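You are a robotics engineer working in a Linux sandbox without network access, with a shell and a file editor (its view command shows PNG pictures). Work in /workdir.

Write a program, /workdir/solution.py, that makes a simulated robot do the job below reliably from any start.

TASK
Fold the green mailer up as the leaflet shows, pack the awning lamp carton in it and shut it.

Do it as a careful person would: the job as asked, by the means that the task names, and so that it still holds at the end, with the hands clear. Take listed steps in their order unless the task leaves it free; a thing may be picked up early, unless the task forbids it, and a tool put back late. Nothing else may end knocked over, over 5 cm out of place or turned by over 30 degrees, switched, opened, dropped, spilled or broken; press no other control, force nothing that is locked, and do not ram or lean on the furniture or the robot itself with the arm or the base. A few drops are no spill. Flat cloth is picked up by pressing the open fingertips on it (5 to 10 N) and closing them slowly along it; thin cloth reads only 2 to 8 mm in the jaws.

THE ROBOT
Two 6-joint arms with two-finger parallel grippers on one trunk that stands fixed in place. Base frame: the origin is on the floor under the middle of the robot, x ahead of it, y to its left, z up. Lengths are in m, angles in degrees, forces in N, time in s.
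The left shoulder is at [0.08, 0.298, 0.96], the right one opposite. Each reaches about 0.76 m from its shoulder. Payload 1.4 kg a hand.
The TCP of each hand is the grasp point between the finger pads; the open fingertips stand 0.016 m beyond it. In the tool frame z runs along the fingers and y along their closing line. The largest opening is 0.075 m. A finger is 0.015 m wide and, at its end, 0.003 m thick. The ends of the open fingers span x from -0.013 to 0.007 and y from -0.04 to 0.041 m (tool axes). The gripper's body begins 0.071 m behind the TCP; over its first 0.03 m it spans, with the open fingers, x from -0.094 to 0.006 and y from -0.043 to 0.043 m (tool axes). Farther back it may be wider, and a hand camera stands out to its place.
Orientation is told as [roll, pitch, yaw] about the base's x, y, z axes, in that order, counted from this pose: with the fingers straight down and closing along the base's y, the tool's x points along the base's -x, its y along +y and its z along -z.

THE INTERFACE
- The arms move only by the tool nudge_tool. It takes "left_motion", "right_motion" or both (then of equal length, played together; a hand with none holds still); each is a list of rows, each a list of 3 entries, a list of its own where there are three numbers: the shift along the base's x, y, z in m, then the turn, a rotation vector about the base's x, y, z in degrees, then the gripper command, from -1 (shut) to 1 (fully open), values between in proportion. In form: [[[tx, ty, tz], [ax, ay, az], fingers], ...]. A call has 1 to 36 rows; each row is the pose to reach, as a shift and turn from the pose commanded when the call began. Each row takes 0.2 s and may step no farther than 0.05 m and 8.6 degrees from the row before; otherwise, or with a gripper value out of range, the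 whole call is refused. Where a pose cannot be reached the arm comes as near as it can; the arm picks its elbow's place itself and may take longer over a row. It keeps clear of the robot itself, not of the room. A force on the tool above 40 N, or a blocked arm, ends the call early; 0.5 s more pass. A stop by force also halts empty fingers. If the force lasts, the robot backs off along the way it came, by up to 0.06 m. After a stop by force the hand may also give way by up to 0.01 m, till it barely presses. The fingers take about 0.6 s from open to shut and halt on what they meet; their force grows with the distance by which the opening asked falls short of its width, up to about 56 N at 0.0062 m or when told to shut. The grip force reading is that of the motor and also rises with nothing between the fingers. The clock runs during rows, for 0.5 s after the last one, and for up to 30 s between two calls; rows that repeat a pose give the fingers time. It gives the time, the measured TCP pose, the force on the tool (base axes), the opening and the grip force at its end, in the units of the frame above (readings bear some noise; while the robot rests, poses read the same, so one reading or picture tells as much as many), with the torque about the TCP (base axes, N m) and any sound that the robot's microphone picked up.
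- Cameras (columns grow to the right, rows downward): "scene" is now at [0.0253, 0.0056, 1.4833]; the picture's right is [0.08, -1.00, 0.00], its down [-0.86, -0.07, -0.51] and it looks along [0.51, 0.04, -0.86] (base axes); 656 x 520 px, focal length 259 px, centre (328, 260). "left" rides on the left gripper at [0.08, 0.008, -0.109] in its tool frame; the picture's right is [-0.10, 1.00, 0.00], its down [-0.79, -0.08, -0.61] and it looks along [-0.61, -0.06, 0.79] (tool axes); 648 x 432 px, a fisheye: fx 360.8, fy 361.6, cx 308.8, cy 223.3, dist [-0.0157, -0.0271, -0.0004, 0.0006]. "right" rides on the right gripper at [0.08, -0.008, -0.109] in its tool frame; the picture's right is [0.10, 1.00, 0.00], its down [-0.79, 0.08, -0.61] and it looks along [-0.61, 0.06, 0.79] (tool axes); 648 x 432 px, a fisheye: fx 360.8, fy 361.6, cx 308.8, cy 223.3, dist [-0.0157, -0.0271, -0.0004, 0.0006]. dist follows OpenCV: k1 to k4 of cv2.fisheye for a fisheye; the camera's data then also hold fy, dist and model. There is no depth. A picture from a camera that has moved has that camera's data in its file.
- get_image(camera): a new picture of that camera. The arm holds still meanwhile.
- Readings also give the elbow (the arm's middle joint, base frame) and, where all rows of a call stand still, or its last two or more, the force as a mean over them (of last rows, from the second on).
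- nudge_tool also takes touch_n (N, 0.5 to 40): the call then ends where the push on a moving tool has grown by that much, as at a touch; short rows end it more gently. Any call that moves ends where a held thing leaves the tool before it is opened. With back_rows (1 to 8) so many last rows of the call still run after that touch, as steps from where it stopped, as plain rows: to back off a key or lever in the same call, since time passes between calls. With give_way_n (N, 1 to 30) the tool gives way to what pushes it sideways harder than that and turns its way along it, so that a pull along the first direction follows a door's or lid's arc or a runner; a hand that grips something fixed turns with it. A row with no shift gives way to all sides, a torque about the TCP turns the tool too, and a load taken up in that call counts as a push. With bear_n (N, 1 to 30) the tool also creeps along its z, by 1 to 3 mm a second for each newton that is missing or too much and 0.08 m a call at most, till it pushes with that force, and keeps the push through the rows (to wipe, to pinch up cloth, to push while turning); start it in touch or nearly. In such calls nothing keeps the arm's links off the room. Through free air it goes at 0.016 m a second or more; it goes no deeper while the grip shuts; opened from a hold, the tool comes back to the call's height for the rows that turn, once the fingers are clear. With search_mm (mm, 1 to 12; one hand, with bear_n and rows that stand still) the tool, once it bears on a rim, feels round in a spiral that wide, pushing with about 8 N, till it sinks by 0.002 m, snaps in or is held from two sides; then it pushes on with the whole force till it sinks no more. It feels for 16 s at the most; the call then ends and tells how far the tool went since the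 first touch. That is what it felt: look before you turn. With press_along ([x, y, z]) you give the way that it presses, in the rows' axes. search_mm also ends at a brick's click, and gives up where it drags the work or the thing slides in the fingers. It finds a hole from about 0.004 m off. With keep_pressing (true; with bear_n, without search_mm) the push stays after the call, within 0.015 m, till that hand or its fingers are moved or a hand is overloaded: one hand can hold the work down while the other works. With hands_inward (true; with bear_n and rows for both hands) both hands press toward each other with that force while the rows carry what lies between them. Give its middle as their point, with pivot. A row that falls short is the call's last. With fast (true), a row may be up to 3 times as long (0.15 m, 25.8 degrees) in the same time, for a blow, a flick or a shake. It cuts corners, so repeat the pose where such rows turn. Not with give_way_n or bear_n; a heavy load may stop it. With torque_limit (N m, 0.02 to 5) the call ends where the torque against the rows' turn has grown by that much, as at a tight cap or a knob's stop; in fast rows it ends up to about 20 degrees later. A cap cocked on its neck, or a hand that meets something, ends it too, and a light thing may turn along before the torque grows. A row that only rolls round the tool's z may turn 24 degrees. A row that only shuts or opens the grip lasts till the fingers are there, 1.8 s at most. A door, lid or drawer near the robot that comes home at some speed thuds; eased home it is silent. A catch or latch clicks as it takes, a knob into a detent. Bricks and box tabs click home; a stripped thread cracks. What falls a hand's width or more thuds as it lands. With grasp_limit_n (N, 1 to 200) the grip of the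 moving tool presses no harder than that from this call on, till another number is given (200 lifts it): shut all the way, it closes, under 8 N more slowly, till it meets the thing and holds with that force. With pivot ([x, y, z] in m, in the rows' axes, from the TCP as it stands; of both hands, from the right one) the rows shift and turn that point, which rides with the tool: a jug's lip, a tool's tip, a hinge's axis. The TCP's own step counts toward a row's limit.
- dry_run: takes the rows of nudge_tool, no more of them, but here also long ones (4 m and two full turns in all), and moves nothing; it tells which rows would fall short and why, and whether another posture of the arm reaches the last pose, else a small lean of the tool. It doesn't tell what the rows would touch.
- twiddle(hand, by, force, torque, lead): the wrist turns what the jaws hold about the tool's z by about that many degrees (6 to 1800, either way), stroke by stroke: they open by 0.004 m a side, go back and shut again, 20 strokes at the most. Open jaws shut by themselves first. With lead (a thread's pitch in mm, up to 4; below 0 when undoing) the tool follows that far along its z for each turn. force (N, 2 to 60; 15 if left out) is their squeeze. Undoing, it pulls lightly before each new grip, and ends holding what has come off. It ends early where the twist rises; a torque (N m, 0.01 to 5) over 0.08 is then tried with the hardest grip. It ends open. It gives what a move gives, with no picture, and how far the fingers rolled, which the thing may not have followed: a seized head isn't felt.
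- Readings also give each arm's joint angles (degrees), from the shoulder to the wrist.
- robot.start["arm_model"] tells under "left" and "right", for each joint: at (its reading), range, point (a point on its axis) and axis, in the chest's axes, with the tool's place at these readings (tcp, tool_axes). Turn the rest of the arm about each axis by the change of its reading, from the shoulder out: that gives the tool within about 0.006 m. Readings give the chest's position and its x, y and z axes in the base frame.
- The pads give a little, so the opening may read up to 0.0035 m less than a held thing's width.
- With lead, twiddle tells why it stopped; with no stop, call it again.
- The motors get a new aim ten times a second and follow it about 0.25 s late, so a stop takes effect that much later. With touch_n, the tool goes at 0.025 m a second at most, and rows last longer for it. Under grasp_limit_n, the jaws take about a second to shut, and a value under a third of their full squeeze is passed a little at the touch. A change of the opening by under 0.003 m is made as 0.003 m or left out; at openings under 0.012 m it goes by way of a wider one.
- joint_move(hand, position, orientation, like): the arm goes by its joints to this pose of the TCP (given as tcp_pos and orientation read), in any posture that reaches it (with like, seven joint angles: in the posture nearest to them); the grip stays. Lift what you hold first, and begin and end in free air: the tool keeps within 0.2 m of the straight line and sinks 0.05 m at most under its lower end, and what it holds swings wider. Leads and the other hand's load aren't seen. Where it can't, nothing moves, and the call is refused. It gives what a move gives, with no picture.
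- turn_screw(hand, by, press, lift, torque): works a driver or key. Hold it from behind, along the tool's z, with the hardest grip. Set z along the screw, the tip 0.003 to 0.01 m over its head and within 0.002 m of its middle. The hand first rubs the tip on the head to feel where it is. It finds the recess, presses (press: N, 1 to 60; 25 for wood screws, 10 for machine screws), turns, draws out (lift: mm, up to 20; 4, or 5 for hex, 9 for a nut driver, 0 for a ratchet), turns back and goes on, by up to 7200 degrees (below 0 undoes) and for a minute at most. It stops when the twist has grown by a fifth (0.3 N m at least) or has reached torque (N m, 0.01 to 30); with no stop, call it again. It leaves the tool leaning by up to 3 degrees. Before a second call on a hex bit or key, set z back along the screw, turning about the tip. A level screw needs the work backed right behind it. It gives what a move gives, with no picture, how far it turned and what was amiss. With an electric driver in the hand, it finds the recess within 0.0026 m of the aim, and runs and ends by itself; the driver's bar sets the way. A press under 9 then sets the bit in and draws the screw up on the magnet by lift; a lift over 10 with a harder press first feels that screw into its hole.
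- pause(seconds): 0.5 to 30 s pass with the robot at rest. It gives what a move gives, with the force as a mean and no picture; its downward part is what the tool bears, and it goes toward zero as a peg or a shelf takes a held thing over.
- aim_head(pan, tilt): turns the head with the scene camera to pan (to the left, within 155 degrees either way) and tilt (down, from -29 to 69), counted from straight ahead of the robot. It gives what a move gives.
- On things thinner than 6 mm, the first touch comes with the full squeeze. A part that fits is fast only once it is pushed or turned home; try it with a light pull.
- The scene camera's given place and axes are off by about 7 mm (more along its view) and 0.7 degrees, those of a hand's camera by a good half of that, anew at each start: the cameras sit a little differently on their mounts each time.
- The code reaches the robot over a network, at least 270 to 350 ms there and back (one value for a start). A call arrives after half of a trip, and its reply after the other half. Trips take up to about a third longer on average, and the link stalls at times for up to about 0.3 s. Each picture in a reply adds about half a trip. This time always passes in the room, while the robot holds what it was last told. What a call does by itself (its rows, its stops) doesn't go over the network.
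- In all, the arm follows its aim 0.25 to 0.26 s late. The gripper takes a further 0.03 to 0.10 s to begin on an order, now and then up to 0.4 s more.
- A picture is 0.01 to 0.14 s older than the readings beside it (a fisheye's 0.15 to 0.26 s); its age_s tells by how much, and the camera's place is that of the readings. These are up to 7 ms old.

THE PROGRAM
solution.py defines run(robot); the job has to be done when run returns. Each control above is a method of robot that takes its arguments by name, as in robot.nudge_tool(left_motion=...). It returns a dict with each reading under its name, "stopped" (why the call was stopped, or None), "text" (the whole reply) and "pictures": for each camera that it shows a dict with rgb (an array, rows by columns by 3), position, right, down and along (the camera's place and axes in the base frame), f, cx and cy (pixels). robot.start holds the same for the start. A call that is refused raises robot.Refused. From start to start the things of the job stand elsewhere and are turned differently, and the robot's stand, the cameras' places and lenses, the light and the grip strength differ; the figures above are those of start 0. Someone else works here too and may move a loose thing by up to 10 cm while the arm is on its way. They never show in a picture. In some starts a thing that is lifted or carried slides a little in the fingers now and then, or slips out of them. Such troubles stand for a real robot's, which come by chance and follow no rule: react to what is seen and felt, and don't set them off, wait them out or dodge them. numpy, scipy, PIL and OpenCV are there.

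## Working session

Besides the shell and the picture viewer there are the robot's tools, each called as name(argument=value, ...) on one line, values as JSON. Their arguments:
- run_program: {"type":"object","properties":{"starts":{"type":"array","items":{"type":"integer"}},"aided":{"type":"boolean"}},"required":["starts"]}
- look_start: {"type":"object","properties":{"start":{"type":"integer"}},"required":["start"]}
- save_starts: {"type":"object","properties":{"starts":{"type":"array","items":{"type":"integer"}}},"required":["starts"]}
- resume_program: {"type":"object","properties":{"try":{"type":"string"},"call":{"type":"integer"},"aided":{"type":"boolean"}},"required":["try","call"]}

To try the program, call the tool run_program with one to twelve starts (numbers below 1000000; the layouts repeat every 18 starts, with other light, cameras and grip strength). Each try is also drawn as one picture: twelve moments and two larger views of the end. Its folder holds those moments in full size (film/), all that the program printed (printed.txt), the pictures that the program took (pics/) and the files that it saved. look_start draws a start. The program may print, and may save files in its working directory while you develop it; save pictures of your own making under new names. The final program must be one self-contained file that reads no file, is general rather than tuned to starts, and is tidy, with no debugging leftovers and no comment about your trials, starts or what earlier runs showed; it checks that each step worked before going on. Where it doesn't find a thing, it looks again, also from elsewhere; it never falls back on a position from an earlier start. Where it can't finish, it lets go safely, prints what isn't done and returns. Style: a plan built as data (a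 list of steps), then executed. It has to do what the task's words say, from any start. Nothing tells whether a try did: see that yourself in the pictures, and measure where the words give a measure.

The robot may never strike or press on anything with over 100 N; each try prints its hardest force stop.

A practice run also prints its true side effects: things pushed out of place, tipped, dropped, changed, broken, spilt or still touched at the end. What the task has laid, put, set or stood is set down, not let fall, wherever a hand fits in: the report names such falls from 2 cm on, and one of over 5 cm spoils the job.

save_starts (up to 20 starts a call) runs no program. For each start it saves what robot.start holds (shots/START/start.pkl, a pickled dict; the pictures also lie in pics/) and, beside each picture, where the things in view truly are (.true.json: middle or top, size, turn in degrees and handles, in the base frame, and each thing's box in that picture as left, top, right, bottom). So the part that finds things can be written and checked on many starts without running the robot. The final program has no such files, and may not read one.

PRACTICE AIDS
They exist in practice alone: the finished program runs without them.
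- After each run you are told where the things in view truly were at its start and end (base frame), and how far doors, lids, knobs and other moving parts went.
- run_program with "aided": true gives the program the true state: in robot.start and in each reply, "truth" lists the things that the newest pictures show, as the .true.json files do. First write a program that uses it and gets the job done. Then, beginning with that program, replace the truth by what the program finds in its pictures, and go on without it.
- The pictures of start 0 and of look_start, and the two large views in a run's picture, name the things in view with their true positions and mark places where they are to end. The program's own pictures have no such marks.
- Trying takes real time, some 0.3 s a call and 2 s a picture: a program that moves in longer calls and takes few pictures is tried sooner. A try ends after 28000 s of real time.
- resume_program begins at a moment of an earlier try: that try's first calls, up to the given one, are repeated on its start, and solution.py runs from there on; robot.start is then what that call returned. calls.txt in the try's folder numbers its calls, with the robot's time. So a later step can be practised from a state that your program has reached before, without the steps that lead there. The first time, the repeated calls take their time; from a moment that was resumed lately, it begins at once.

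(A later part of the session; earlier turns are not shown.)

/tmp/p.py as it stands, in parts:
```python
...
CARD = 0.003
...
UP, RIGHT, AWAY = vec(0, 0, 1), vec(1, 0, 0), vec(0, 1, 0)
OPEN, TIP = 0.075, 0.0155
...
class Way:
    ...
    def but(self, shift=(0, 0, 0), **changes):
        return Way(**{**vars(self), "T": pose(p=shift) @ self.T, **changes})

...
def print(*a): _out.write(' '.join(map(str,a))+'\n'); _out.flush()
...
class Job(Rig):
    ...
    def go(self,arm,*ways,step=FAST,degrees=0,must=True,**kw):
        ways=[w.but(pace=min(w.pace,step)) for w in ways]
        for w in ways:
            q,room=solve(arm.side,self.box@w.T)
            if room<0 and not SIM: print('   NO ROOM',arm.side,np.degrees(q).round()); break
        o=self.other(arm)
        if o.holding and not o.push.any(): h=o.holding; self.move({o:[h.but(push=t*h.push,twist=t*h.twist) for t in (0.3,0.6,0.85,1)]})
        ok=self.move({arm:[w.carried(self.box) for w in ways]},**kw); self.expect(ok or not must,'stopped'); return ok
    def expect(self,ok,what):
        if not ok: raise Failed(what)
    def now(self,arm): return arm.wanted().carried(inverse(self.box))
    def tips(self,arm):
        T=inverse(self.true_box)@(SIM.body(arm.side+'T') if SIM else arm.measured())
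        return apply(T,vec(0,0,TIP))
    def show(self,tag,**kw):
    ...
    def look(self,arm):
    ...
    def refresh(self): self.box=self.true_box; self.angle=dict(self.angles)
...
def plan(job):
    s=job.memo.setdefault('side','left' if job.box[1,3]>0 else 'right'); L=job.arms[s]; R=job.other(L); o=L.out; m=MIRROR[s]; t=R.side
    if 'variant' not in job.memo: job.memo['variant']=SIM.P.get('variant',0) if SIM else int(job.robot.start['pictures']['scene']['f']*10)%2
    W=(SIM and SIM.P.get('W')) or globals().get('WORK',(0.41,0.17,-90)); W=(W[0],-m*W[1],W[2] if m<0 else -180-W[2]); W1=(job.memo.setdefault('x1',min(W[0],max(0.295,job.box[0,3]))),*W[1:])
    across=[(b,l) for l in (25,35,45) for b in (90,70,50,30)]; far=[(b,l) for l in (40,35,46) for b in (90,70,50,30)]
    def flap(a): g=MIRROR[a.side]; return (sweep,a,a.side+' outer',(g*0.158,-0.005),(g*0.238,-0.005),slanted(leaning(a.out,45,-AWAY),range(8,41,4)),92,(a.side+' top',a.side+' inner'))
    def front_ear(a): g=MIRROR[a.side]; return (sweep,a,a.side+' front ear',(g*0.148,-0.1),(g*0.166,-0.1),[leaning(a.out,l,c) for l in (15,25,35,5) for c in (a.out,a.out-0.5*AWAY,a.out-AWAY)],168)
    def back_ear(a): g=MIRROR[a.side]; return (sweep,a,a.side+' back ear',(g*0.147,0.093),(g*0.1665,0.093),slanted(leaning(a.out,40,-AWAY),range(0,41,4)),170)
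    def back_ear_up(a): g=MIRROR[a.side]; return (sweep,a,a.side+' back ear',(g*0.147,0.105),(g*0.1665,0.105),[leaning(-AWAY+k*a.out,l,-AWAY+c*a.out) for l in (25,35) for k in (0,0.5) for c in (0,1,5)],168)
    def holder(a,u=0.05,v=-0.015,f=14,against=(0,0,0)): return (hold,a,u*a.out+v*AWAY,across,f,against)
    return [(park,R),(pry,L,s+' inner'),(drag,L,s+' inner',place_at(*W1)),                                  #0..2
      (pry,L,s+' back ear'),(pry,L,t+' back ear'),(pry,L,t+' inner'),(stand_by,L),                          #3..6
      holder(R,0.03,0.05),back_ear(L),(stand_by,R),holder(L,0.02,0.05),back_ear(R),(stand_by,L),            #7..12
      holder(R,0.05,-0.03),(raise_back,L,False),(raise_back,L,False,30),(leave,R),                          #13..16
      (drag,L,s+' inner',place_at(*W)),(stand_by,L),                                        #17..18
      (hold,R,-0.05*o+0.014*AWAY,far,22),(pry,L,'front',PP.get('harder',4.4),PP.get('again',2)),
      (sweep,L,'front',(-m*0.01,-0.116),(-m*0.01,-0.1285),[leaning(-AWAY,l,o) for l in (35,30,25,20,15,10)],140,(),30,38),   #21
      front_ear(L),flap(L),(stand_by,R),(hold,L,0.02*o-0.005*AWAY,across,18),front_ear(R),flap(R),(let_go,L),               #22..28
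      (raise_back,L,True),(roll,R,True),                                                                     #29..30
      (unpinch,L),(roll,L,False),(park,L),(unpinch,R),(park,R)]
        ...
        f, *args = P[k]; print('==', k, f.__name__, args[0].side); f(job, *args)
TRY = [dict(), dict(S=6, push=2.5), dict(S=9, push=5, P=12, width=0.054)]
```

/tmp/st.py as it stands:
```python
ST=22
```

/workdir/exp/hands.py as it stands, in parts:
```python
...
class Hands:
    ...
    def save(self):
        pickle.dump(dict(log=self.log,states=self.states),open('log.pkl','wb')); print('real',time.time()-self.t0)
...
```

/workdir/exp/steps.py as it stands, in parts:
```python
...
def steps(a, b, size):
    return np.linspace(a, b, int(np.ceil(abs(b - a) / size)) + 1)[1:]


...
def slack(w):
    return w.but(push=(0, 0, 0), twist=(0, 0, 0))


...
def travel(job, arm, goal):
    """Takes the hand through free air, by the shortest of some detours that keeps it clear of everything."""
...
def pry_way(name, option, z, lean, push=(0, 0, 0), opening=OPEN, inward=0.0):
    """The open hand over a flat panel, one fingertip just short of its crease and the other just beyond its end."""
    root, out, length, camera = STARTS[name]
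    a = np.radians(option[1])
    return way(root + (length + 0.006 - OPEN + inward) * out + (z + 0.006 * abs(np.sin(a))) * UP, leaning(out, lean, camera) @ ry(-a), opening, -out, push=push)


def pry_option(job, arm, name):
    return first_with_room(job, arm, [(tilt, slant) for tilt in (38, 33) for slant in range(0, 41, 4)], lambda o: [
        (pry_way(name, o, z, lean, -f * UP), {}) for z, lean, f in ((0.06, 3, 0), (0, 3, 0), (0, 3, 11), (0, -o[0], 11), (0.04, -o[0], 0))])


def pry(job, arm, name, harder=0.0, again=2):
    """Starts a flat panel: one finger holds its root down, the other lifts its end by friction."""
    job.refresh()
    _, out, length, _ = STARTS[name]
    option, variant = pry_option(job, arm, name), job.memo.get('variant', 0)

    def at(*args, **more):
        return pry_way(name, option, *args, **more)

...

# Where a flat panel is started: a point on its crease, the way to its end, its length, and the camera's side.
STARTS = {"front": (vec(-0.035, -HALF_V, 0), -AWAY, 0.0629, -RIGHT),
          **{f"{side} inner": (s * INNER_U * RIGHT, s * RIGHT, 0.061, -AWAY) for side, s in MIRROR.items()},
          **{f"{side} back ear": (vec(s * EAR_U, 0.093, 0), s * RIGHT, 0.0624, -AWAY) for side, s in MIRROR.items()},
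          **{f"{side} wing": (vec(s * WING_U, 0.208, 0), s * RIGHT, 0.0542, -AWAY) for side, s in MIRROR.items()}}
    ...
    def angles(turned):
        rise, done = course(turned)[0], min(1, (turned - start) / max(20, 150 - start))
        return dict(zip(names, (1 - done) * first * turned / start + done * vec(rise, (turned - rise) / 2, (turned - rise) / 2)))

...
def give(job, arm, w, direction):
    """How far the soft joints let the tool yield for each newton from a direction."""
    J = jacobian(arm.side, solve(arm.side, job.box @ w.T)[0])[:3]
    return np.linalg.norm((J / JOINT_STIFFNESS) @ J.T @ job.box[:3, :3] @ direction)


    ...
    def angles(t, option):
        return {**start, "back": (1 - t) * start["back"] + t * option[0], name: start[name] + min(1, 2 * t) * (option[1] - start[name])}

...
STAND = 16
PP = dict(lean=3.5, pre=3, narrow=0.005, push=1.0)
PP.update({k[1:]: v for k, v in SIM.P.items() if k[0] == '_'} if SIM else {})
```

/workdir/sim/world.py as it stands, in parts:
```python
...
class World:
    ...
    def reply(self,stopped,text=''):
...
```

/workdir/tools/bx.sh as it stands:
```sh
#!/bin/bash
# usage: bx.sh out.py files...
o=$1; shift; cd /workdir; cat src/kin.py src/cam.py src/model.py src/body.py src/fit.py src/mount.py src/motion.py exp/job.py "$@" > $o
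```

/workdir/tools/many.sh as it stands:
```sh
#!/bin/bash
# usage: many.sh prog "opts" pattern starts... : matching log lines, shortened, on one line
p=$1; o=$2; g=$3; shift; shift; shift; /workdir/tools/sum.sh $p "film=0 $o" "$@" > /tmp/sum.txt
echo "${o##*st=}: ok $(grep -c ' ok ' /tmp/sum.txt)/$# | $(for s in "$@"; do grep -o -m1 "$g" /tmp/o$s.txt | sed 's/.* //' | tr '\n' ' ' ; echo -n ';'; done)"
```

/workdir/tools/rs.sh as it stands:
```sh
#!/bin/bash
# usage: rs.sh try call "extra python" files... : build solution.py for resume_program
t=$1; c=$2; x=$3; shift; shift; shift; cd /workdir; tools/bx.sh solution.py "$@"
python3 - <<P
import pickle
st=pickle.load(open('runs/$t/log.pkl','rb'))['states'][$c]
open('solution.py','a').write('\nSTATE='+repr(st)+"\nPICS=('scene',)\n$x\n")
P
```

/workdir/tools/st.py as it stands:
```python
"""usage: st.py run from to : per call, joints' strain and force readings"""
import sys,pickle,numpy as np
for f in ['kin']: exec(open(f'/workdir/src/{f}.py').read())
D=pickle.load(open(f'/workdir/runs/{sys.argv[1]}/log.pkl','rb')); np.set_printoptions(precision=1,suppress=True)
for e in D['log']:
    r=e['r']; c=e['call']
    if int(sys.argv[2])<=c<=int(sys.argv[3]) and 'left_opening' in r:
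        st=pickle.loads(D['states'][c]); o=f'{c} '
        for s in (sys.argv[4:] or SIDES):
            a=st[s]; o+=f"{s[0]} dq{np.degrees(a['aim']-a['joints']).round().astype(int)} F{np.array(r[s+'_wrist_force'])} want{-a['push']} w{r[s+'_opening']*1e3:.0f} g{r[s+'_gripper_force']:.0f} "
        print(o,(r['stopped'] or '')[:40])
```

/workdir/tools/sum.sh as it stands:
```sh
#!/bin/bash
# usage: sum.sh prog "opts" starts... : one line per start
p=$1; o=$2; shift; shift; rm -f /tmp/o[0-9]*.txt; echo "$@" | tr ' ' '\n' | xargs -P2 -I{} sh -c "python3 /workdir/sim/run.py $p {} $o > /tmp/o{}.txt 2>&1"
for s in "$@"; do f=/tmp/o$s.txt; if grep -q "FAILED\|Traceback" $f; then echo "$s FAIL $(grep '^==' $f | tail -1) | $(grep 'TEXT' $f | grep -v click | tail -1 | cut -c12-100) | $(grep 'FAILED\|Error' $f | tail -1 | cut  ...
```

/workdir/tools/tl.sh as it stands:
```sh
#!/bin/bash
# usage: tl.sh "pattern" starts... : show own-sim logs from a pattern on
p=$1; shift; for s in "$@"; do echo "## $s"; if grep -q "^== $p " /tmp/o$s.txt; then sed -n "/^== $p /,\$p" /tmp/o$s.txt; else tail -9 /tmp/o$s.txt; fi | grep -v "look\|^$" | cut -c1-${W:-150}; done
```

resume_program(try="027_start25", call=119, aided=true)

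```text
start 25: the program ran to its end; ended at 323 s after 36 calls; force stops 0; side effects: none; picture: runs/028_start25/film.png
truly, at the start (base frame, m): green mailer middle [0.347, 0.2, 0.741], turned -88.0 degrees; awning lamp carton middle [0.774, -0.127, 0.756], turned -43.0 degrees; green mailer inside top [0.351, 0.2, 0.743], turned -88.0 degrees; green mailer front wall middle [0.249, 0.196, 0.741], turned to 0.0 degrees (shut 90.0, open 0.0); green mailer left outer wall middle [0.341, 0.34, 0.741], turned to 0.0 degrees (shut 90.0, open 0.0); green mailer left front ear middle [0.245, 0.33, 0.741], turned to -0.0 degrees (shut 90.0, open 0.0); green mailer back wall middle [0.445, 0.204, 0.741], turned to -0.0 degrees (shut 90.0, open 0.0); green mailer left wall top middle [0.34, 0.375, 0.741], turned to 0.0 degrees (shut 90.0, open 0.0); green mailer left back ear middle [0.438, 0.339, 0.741], turned to 0.0 degrees (shut 90.0, open 0.0); green mailer left inner wall middle [0.338, 0.409, 0.741], turned to 0.0 degrees (shut 90.0, open 0.0); green mailer right outer wall middle [0.353, 0.06, 0.741], turned to 0.0 degrees (shut 90.0, open 0.0); green mailer right front ear middle [0.256, 0.061, 0.741], turned to -0.0 degrees (shut 90.0, open 0.0); green mailer right back ear middle [0.449, 0.069, 0.741], turned to 0.0 degrees (shut 90.0, open 0.0); green mailer right wall top middle [0.355, 0.025, 0.741], turned to 0.0 degrees (shut 90.0, open 0.0); green mailer lid middle [0.541, 0.208, 0.741], turned to -0.0 degrees (shut 90.0, open 0.0); green mailer left lid wing middle [0.538, 0.329, 0.741], turned to 0.0 degrees (shut 90.0, open 0.0)
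truly, at the end (base frame, m): green mailer middle [0.511, 0.15, 0.742], turned -92.0 degrees; awning lamp carton middle [0.774, -0.127, 0.756], turned -43.0 degrees; green mailer inside top [0.515, 0.15, 0.743], turned -92.0 degrees; green mailer front wall middle [0.413, 0.154, 0.742], turned to 0.0 degrees (shut 90.0, open 0.0); green mailer left front ear middle [0.42, 0.289, 0.742], turned to 0.1 degrees (shut 90.0, open 0.0); green mailer left outer wall middle [0.517, 0.29, 0.742], turned to -0.0 degrees (shut 90.0, open 0.0); green mailer left back ear middle [0.584, 0.251, 0.784], turned to 91.0 degrees (shut 90.0, open 0.0); green mailer left wall top middle [0.518, 0.325, 0.742], turned to 0.8 degrees (shut 90.0, open 0.0); green mailer right front ear middle [0.409, 0.019, 0.742], turned to 0.3 degrees (shut 90.0, open 0.0); green mailer left inner wall middle [0.52, 0.358, 0.75], turned to 15.2 degrees (shut 90.0, open 0.0); green mailer back wall middle [0.601, 0.146, 0.763], turned to 42.7 degrees (shut 90.0, open 0.0); green mailer right outer wall middle [0.505, 0.01, 0.742], turned to 0.0 degrees (shut 90.0, open 0.0); green mailer right back ear middle [0.575, 0.043, 0.784], turned to 92.3 degrees (shut 90.0, open 0.0); green mailer right wall top middle [0.504, -0.025, 0.742], turned to -0.2 degrees (shut 90.0, open 0.0); green mailer lid middle [0.672, 0.143, 0.828], turned to -0.2 degrees (shut 90.0, open 0.0); green mailer left lid wing middle [0.678, 0.264, 0.829], turned to 0.1 degrees (shut 90.0, open 0.0)
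truly, parts that move: green mailer front wall turns from 90 (shut) to 0 (open) degrees: 0 at the start, 0 to 0.5 on the way, 0 at the end; green mailer left outer wall turns from 90 (shut) to 0 (open) degrees: 0 at the start, 0 to 0.5 on the way, -0 at the end; green mailer left front ear turns from 90 (shut) to 0 (open) degrees: -0 at the start, -0 to 0.3 on the way, 0.1 at the end; green mailer back wall turns from 90 (shut) to 0 (open) degrees: -0 at the start, -0 to 84.7 on the way, 42.7 at the end; green mailer left wall top turns from 90 (shut) to 0 (open) degrees: 0 at the start, -0.2 to 10.7 on the way, 0.8 at the end; green mailer left back ear turns from 90 (shut) to 0 (open) degrees: 0 at the start, 0 to 171.6 on the way, 91 at the end; green mailer left inner wall turns from 90 (shut) to 0 (open) degrees: 0 at the start, 0 to 33.3 on the way, 15.2 at the end; green mailer right outer wall turns from 90 (shut) to 0 (open) degrees: 0 at the start, 0 to 0.6 on the way, 0 at the end
```

```bash
cd /workdir; cut -c1-150 runs/028_start25/log.txt | head -50; python3 tools/st.py 028_start25 120 135 left; ls runs/028_start25/pics | grep left.png | tr '\n' ' '
```

```text
== {}
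   option 1 of 22 0.013
   look left 128 0.57 [-0.7  1.4 -1.4  0.7 -2.2  4.9] moved [-4.6  6.2 -0.8]
   look left 92 0.64 [-0.7  1.5 -1.5  0.6 -2.2  4.9] moved [0.6 1.5 0.3]
[124] landed 272s @414,163,-90 l[-36,-105,4]w69 back=40 LBE=91 LI=16 RBE=92 RI=12
[125] narrowed 274s @432,159,-89 l[-29,-99,8]w58 
   look left 80 0.87 [-0.7  1.6 -1.4  1.  -2.4  5.2] moved [-1.5 -2.4 -0.9]
[126] narrowed 274s @432,159,-89 l[-31,-102,7]w58 
[127] narrowed 276s @442,158,-89 l[-30,-98,1]w58 
   look left 71 0.82 [-1.   1.5 -1.4  0.8 -1.9  4.2] moved [ 1.8 -3.2 -0.5]
[128] narrowed 276s @442,158,-89 l[-29,-102,0]w58 
   lift 7.5 11 3.8 0.058 7 38 4
[129] tilted 281s @465,158,-91 l[-30,-88,-3]w0 
[131] pried 283s @464,158,-91 l[-32,-128,76]w75 
== {'S': 6, 'push': 2.5}
   option 15 of 22 0.013
   look left 125 0.71 [-1.   1.5 -1.5  0.9 -1.9  5.1] moved [ 2.  -2.8 -0.8]
   look left 115 0.71 [-0.9  1.5 -1.6  1.1 -1.7  5.1] moved [0.3 0.4 0.4]
[136] landed 291s @464,158,-91 l[-36,-104,5]w71 
[137] narrowed 293s @486,153,-92 l[-35,-98,12]w58 
   look left 98 0.73 [-1.   1.5 -1.9  1.6 -1.9  5. ] moved [-0.3  0.   0.6]
[138] narrowed 293s @486,153,-92 l[-35,-98,13]w58 
[139] narrowed 295s @487,153,-92 l[-37,-87,4]w58 
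   look left 93 0.69 [-1.   1.3 -1.6  1.4 -1.5  4.6] moved [ 0.7 -1.5  1.1]
[140] narrowed 295s @487,153,-92 l[-37,-88,5]w58 
   lift 6 11 2.5 0.058 7 33 16
[141] tilted 300s @488,152,-92 l[-39,-78,-1]w0 
[143] pried 302s @488,152,-92 l[-38,-101,75]w75 
== {'S': 9, 'push': 5, 'P': 12, 'width': 0.054}
   option 21 of 22 0.008
   look left 142 0.73 [-1.2  1.6 -1.5  1.4 -2.   4.7] moved [ 0.6 -2.3 -0.8]
   look left 156 0.65 [-1.3  1.4 -1.9  1.3 -2.1  4.5] moved [0.5 3.  1.8]
[148] landed 311s @488,152,-92 l[-36,-106,9]w65 
[149] narrowed 313s @504,150,-93 l[-34,-95,15]w54 
   look left 162 0.62 [-1.5  1.4 -2.   1.9 -2.1  4.4] moved [ 1.2 -1.7 -0.1]
[150] narrowed 313s @504,150,-93 l[-33,-97,15]w54 
[151] narrowed 315s @507,150,-93 l[-35,-88,8]w54 
   look left 159 0.68 [-1.4  1.2 -1.9  2.  -1.4  4.2] moved [ 2.8 -2.4  1.8]
[152] narrowed 315s @507,150,-93 l[-32,-91,10]w54 
   lift 9 12 5 0.054 7 33 40
[153] tilted 320s @516,149,-93 l[-39,-71,2]w0 back=44
[155] pried 322s @511,150,-92 l[-38,-109,79]w75 
real 216
120 l dq[ 0  1  1 -1 -1  1] F[ 0.7 -0.2  1.8] want[-0. -0. -0.] w72 g0  
122 l dq[-1  1  1 -2  1  0] F[-0.2  0.4  1.7] want[-0. -0. -0.] w72 g0  
124 l dq[ 0  1  1 -1  1 -1] F[-0.2 -0.4  8.6] want[-0.  -0.   2.5] w69 g0  
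125 l dq[ 0  1 -1 -1 -1  1] F[-3.2  1.   1.6] want[-4.  -0.   2.5] w58 g0  
127 l dq[ 1  2  0 -1  1  1] F[-5.1  1.4  7.8] want[-3.8 -0.1 11. ] w58 g0  
129 l dq[ 0  2 -1 -2  1  1] F[-6.4  1.8  3.8] want[-3.8 -0.1 11. ] w0 g14  
130 l dq[ 0 -2  1 -3 -1 -1] F[ 5.2 -0.4  0.2] want[-0. -0. -0.] w75 g0  
132 l dq[ 0  1  1 -2  1  1] F[-0.5 -0.7  1.4] want[-0. -0. -0.] w71 g0  
134 l dq[ 1  1  1 -2 -1  0] F[ 0.8 -0.9  2.3] want[-0. -0. -0.] w71 g0  
152_left.png 154_left.png 157_left.png 160_left.png 165_left.png 167_left.png 170_left.png 172_left.png 178_left.png 180_left.png 183_left.png 185_left.png 
```

```bash
cd /workdir; for d in runs/022_*; do echo "# $d"; grep -A9 "^== .*pry.*front" $d/log.txt | grep -v look | cut -c1-120 | head -24; done 2>/dev/null | head -70; ls runs/022_start*/ | head -8; python3 - <<'P'
from PIL import Image
ims=[Image.open(f'/workdir/runs/028_start25/pics/{n}_left.png').crop((124,100,524,400)) for n in (157,160,170)]
M=Image.new('RGB',(1200,300))
for k,im in enumerate(ims): M.paste(im,(400*k,0))
M.save('/workdir/out/a.png')
P
```

```text
# runs/022_start13
== 4 pry left front
[27] landed 52s @401,167,-81 l[-34,-101,1]w75 
[28] caught 58s @399,167,-81 l[-36,-96,5]w60 front=7
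   press -14.0 (38, 0)
[29] tilted 61s @399,167,-81 l[-39,-88,19]w60 front=40
[31] pried 64s @399,167,-81 l[-37,-104,77]w75 front=15
== 5 stand_by left 
== 6 hold right 
# runs/022_start25
== 4 pry left front
[36] landed 72s @393,169,-84 l[-35,-100,0]w75 
[37] caught 78s @392,169,-84 l[-37,-97,3]w61 front=7
   press -14.0 (38, 0)
[38] tilted 82s @392,167,-84 l[-37,-77,3]w19 front=0
[40] pried 85s @391,167,-83 l[-41,-101,77]w75 
# runs/022_start7
== 4 pry left front
[36] landed 74s @402,171,-84 l[-34,-102,-1]w75 
[37] caught 80s @400,170,-84 l[-38,-96,3]w62 front=8
   press -14.0 (38, 0)
[38] tilted 84s @402,169,-83 l[-39,-78,6]w26 
[40] pried 86s @401,169,-83 l[-41,-103,76]w74 
runs/022_start13/:
calls.txt
film
film.png
log.pkl
log.txt
pics
printed.txt
```

View /workdir/out/a.png

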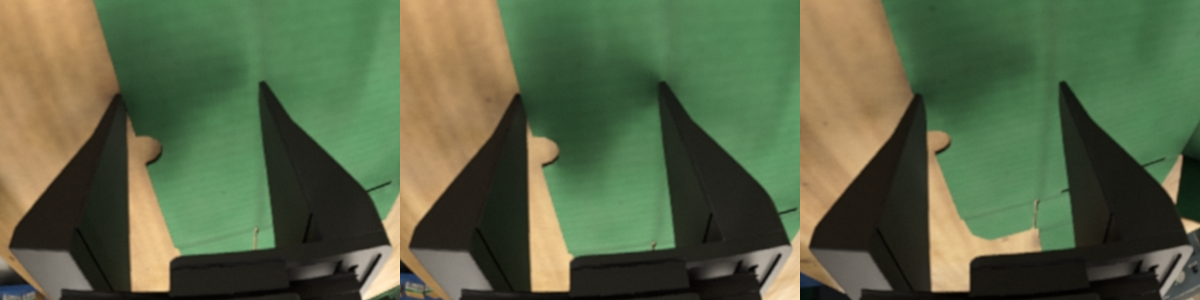

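```bash
cd /workdir; python3 tools/st.py 022_start13 27 29 left 2>&1 | tail -3; python3 tools/st.py 022_start25 36 38 left 2>&1 | tail -3;  python3 tools/st.py 027_start25 6 44 left | grep -v "want\[-0. -0. -0.\]"
python3 - <<'P'
s=open('/workdir/exp/steps.py').read()
a=s.index("def pry(job"); b=s.index("# Where a flat panel is started")
s=s[:a]+'''def pry(job, arm, name, again=3):
    """Starts a flat panel: one finger holds its root down, the other lifts its end by friction."""
    job.refresh()
    _, out, length, _ = STARTS[name]
    stiff = name == "front"
    option, variant = pry_option(job, arm, name), 1 if stiff else job.memo.get('variant', 0)

    def at(*args, **more):
        return pry_way(name, option, *args, **more)

    def tilted(leans, push, inward):
        return [at(CARD + 0.0025 * np.sin(np.radians(max(0, -a))), a, push, length, inward).but(opening=0) for a in leans]

    level = 3.0
    travel(job, arm, at(0.05, level))
    job.look(arm)
    job.go(arm, at(0.022, level), step=0.02)
    job.look(arm)
    force = min(PP['press'] if stiff else 11, *(0.054 / give(job, arm, at(0, a), UP) for a in (level, -option[0])))
    press = -force * UP
    for _ in range(2):
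        if job.go(arm, at(0.009, level), *[at(CARD, level, t * press) for t in (0, 0.2, 0.45, 0.7, 1, 1)], step=0.0035, must=False):
            break
    job.show('landed')
    if variant == 0:
        job.go(arm, *[at(CARD, a, press, length - 0.003, 0.003) for a in (1.2, 1.2, 0.6, 0.6)], grip=200)
        caught = job.go(arm, *tilted([0, -1.5, -4], press, 0.005), grip=round(0.42 * force, 1), must=False)
    else:
        caught = job.go(arm, *tilted([*np.arange(level, -2, -0.4), -2.8, -4], press, 0.003), grip=round(0.42 * force, 1), must=False)
    job.show('caught')
    if caught and arm.opening > 0.6 * length:
        job.go(arm, *tilted(np.linspace(-4, -option[0], 11), press - stiff * PP['push'] * out, 0.004), grip=round(0.42 * force + stiff * PP['more'], 1), must=False)
    print('   press', round(force, 1), option, variant)
    job.show('tilted')
    here = job.now(arm).but(opening=OPEN)
    here = here.but(shift=(OPEN - arm.opening + 0.004) / 2 * np.sign(here.T[:3, 1] @ out) * here.T[:3, 1])
    job.go(arm, here.but(push=0.5 * here.push * UP), slack(here).but(shift=0.005 * UP), slack(here).but(shift=0.04 * UP), at(0.07, -10), grip=200)
    job.show('pried')
    job.refresh()
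    if job.angle[name] < 8 and again:
        job.memo['variant'] = 1 - variant
        return pry(job, arm, name, again - 1)
    job.expect(job.angle[name] > 8, 'pry')


'''+s[b:]
s=s.replace("PP = dict(lean=3.5, pre=3, narrow=0.005, push=1.0)","PP = dict(press=14, push=3.5, more=2.6)")
open('/workdir/exp/steps.py','w').write(s)
s=open('/workdir/exp/m6.py').read()
s=s.replace("""(stand_by,L),                                        #17..18
      (hold,R,-0.05*o+0.014*AWAY,far,22),(pry,L,'front',PP.get('harder',4.4),PP.get('again',2)),""","""(pry,L,'front',PP.get('again',3)),(stand_by,L),                                        #17..19
      (hold,R,-0.05*o+0.014*AWAY,far,17),""")
open('/workdir/exp/m6.py','w').write(s)
P
tools/bx.sh /tmp/p.py exp/steps.py exp/m6.py
tools/many.sh /tmp/p.py "mu_f=0.5 k=0.9 range=[18,22] place=[.41,.17,-90] _again=0 st=f" "tilted.*front=[0-9]*" 0 3 4 7 9 12 13 17 2>&1 | head -3; tools/tl.sh 18 7
```

```text
27 l dq[ 0  4  2 -3  2 -1] F[ 3.   0.5 18. ] want[-0. -0. 14.] w75 g0  
28 l dq[ 1  3  0 -2  3  2] F[-5.2 -0.4 14. ] want[-0. -0. 14.] w60 g10  
29 l dq[ 0  3 -1 -8  1  3] F[-8.   1.4 10.1] want[-0. -0. 14.] w60 g5  
36 l dq[ 0  3  2 -2  1 -1] F[ 2.2  0.4 16.4] want[-0. -0. 14.] w75 g0  
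37 l dq[ 1  3  0 -1  2  2] F[-5.5 -0.6 12.1] want[-0. -0. 14.] w61 g6  
38 l dq[ 0  1 -1 -4  1  1] F[-4.3  1.   6. ] want[-0. -0. 14.] w19 g0  
6 l dq[ 0  3  2 -3  1  1] F[ 2.7 -1.1 14.9] want[-0. -0. 11.] w75 g0  
7 l dq[-1  2  2 -2  0 -2] F[ 2.8  4.7 10.7] want[-0. -0. 11.] w59 g8  
8 l dq[-1  3  0 -1  3 -3] F[-2.4  2.5 10.1] want[-0. -0. 11.] w58 g3  
14 l dq[-1  0  1 -1  2 -1] F[2.6 5.5 1.3] want[-0.1  1.   1. ] w56 g0  
24 l dq[ 0  4  2 -2  0  0] F[-0.4 -1.6 13.3] want[-0. -0. 11.] w75 g0  
25 l dq[-1  3  2 -1 -2 -1] F[ 0.7  2.3 13.3] want[-0. -0. 11.] w61 g6  
26 l dq[ 0  4  0 -3  2 -2] F[-4.7  2.3  9.8] want[-0. -0. 11.] w57 g6  
33 l dq[ 0  5  2 -2 -1 -1] F[ 3.9 -0.4 13.3] want[-0. -0. 11.] w75 g0  
34 l dq[ 1  3  3 -2  0  2] F[ 5.7 -6.  11.9] want[-0. -0. 11.] w61 g5  
35 l dq[ 0  3  3  1 -4  3] F[ 4.3 -2.3 10.3] want[-0. -0. 11.] w57 g7  
42 l dq[ 0  5  2 -2 -1  0] F[ 1.4  0.2 12.5] want[-0. -0. 11.] w75 g0  
43 l dq[ 1  2  3 -1 -2  1] F[ 4.  -6.8 10.9] want[-0. -0. 11.] w60 g9  
44 l dq[ 1  2  3  2 -4  2] F[ 1.2 -2.4  9.3] want[-0. -0. 11.] w59 g4  
f: ok 8/8 | front=41 ;front=40 ;front=41 ;front=41 ;front=41 ;front=40 ;front=40 ;front=41 ;
## 7
== 18 pry left front
[7] landed 15s @410,170,-90 l[-34,-98,3]w75 back=38 LBE=90 LI=20 RBE=91 RI=16
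[8] caught 19s @410,171,-89 l[-34,-98,6]w62 front=7 back=41
   press 14 (38, 0) 1
[9] tilted 22s @410,171,-90 l[-34,-91,23]w59 front=41
[10] pried 25s @416,171,-90 l[-34,-103,77]w75 front=14
== 19 stand_by left 
== 20 hold right 
   option 2 of 12 0.02
[15] holds 39s @416,171,-90 l[-241,-36,155]w75 r[48,13,7]w0 
== 21 sweep left front
   option 2 of 6 0.01
[19] started 49s @417,171,-90 l[11,-116,24]w0 r[48,13,7]w0 front=34
[20] stage 51s @420,173,-91 l[13,-88,47]w0 r[48,13,7]w0 front=70 RFE=-6
      to 70 short 0.5 model 5.7 gain 1.0 missing 0.1 dq [ 1. -2. -3. -6. -1.  2.] [-5.5, -3.1, -10.4]
[21] stage 53s @426,173,-93 l[13,-65,52]w0 r[48,13,7]w0 front=96 RFE=-17
      to 105 short 3.4 model 7.6 gain 1.01 missing 0.8 dq [ 1.  0. -3. -8. -1.  3.] [-17.0, 0.6, 7.1]
[22] stage 55s @429,170,-94 l[12,-42,44]w0 r[48,16,7]w0 front=126 RFE=-6
      to 140 short 3.2 model 9.5 gain 1.11 missing 3.3 dq [ 1.  3. -2. -4. -3.  2.] [-18.7, 0.4, 18.7]
[22] swept 55s @429,170,-94 l[12,-42,44]w0 r[48,16,7]w0 
[24] left 88s @431,169,-94 l[9,-123,140]w0 r[48,16,7]w0 front=78 back=38 RFE=10
sim 88 real 6 {'k': 0.9, 'mu_f': 0.5, 'mu_c': 0.48, 'sett': 0.58}
```

```bash
cd /workdir; tools/rs.sh 027_start25 119 "RANGE=(18,31)" exp/steps.py exp/m6.py
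```

```text
(no output)
```

resume_program(try="027_start25", call=119, aided=true)

```text
start 25: the program ran to its end; ended at 337 s after 37 calls; force stops 0; side effects: none; picture: runs/029_start25/film.png
truly, at the start (base frame, m): green mailer middle [0.347, 0.2, 0.741], turned -88.0 degrees; awning lamp carton middle [0.774, -0.127, 0.756], turned -43.0 degrees; green mailer inside top [0.351, 0.2, 0.743], turned -88.0 degrees; green mailer front wall middle [0.249, 0.196, 0.741], turned to 0.0 degrees (shut 90.0, open 0.0); green mailer left outer wall middle [0.341, 0.34, 0.741], turned to 0.0 degrees (shut 90.0, open 0.0); green mailer left front ear middle [0.245, 0.33, 0.741], turned to -0.0 degrees (shut 90.0, open 0.0); green mailer back wall middle [0.445, 0.204, 0.741], turned to -0.0 degrees (shut 90.0, open 0.0); green mailer left wall top middle [0.34, 0.375, 0.741], turned to 0.0 degrees (shut 90.0, open 0.0); green mailer left back ear middle [0.438, 0.339, 0.741], turned to 0.0 degrees (shut 90.0, open 0.0); green mailer left inner wall middle [0.338, 0.409, 0.741], turned to 0.0 degrees (shut 90.0, open 0.0); green mailer right outer wall middle [0.353, 0.06, 0.741], turned to 0.0 degrees (shut 90.0, open 0.0); green mailer right front ear middle [0.256, 0.061, 0.741], turned to -0.0 degrees (shut 90.0, open 0.0); green mailer right back ear middle [0.449, 0.069, 0.741], turned to 0.0 degrees (shut 90.0, open 0.0); green mailer right wall top middle [0.355, 0.025, 0.741], turned to 0.0 degrees (shut 90.0, open 0.0); green mailer lid middle [0.541, 0.208, 0.741], turned to -0.0 degrees (shut 90.0, open 0.0); green mailer left lid wing middle [0.538, 0.329, 0.741], turned to 0.0 degrees (shut 90.0, open 0.0)
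truly, at the end (base frame, m): green mailer middle [0.441, 0.159, 0.742], turned -88.0 degrees; awning lamp carton middle [0.774, -0.127, 0.756], turned -43.0 degrees; green mailer inside top [0.445, 0.16, 0.743], turned -88.0 degrees; green mailer front wall middle [0.343, 0.157, 0.742], turned to 0.0 degrees (shut 90.0, open 0.0); green mailer left front ear middle [0.34, 0.292, 0.742], turned to 0.0 degrees (shut 90.0, open 0.0); green mailer left outer wall middle [0.437, 0.299, 0.741], turned to -0.0 degrees (shut 90.0, open 0.0); green mailer left back ear middle [0.51, 0.266, 0.784], turned to 91.0 degrees (shut 90.0, open 0.0); green mailer left wall top middle [0.436, 0.334, 0.742], turned to 0.9 degrees (shut 90.0, open 0.0); green mailer right front ear middle [0.348, 0.022, 0.742], turned to 0.4 degrees (shut 90.0, open 0.0); green mailer back wall middle [0.532, 0.162, 0.761], turned to 38.4 degrees (shut 90.0, open 0.0); green mailer left inner wall middle [0.435, 0.367, 0.75], turned to 15.4 degrees (shut 90.0, open 0.0); green mailer right outer wall middle [0.445, 0.019, 0.742], turned to 0.0 degrees (shut 90.0, open 0.0); green mailer right back ear middle [0.515, 0.058, 0.784], turned to 92.3 degrees (shut 90.0, open 0.0); green mailer right wall top middle [0.446, -0.015, 0.742], turned to -0.1 degrees (shut 90.0, open 0.0); green mailer lid middle [0.608, 0.164, 0.821], turned to -0.6 degrees (shut 90.0, open 0.0); green mailer right inner wall middle [0.447, -0.049, 0.748], turned to 11.5 degrees (shut 90.0, open 0.0)
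truly, parts that move: green mailer front wall turns from 90 (shut) to 0 (open) degrees: 0 at the start, 0 to 7.2 on the way, 0 at the end; green mailer left outer wall turns from 90 (shut) to 0 (open) degrees: 0 at the start, 0 to 0.5 on the way, -0 at the end; green mailer left front ear turns from 90 (shut) to 0 (open) degrees: -0 at the start, -0 to -0 on the way, 0 at the end; green mailer back wall turns from 90 (shut) to 0 (open) degrees: -0 at the start, -0 to 39.5 on the way, 38.4 at the end; green mailer left wall top turns from 90 (shut) to 0 (open) degrees: 0 at the start, 0 to 1.2 on the way, 0.9 at the end; green mailer left back ear turns from 90 (shut) to 0 (open) degrees: 0 at the start, 0 to 91.1 on the way, 91 at the end; green mailer left inner wall turns from 90 (shut) to 0 (open) degrees: 0 at the start, 0 to 15.7 on the way, 15.4 at the end; green mailer right outer wall turns from 90 (shut) to 0 (open) degrees: 0 at the start, 0 to 0.6 on the way, 0 at the end
```

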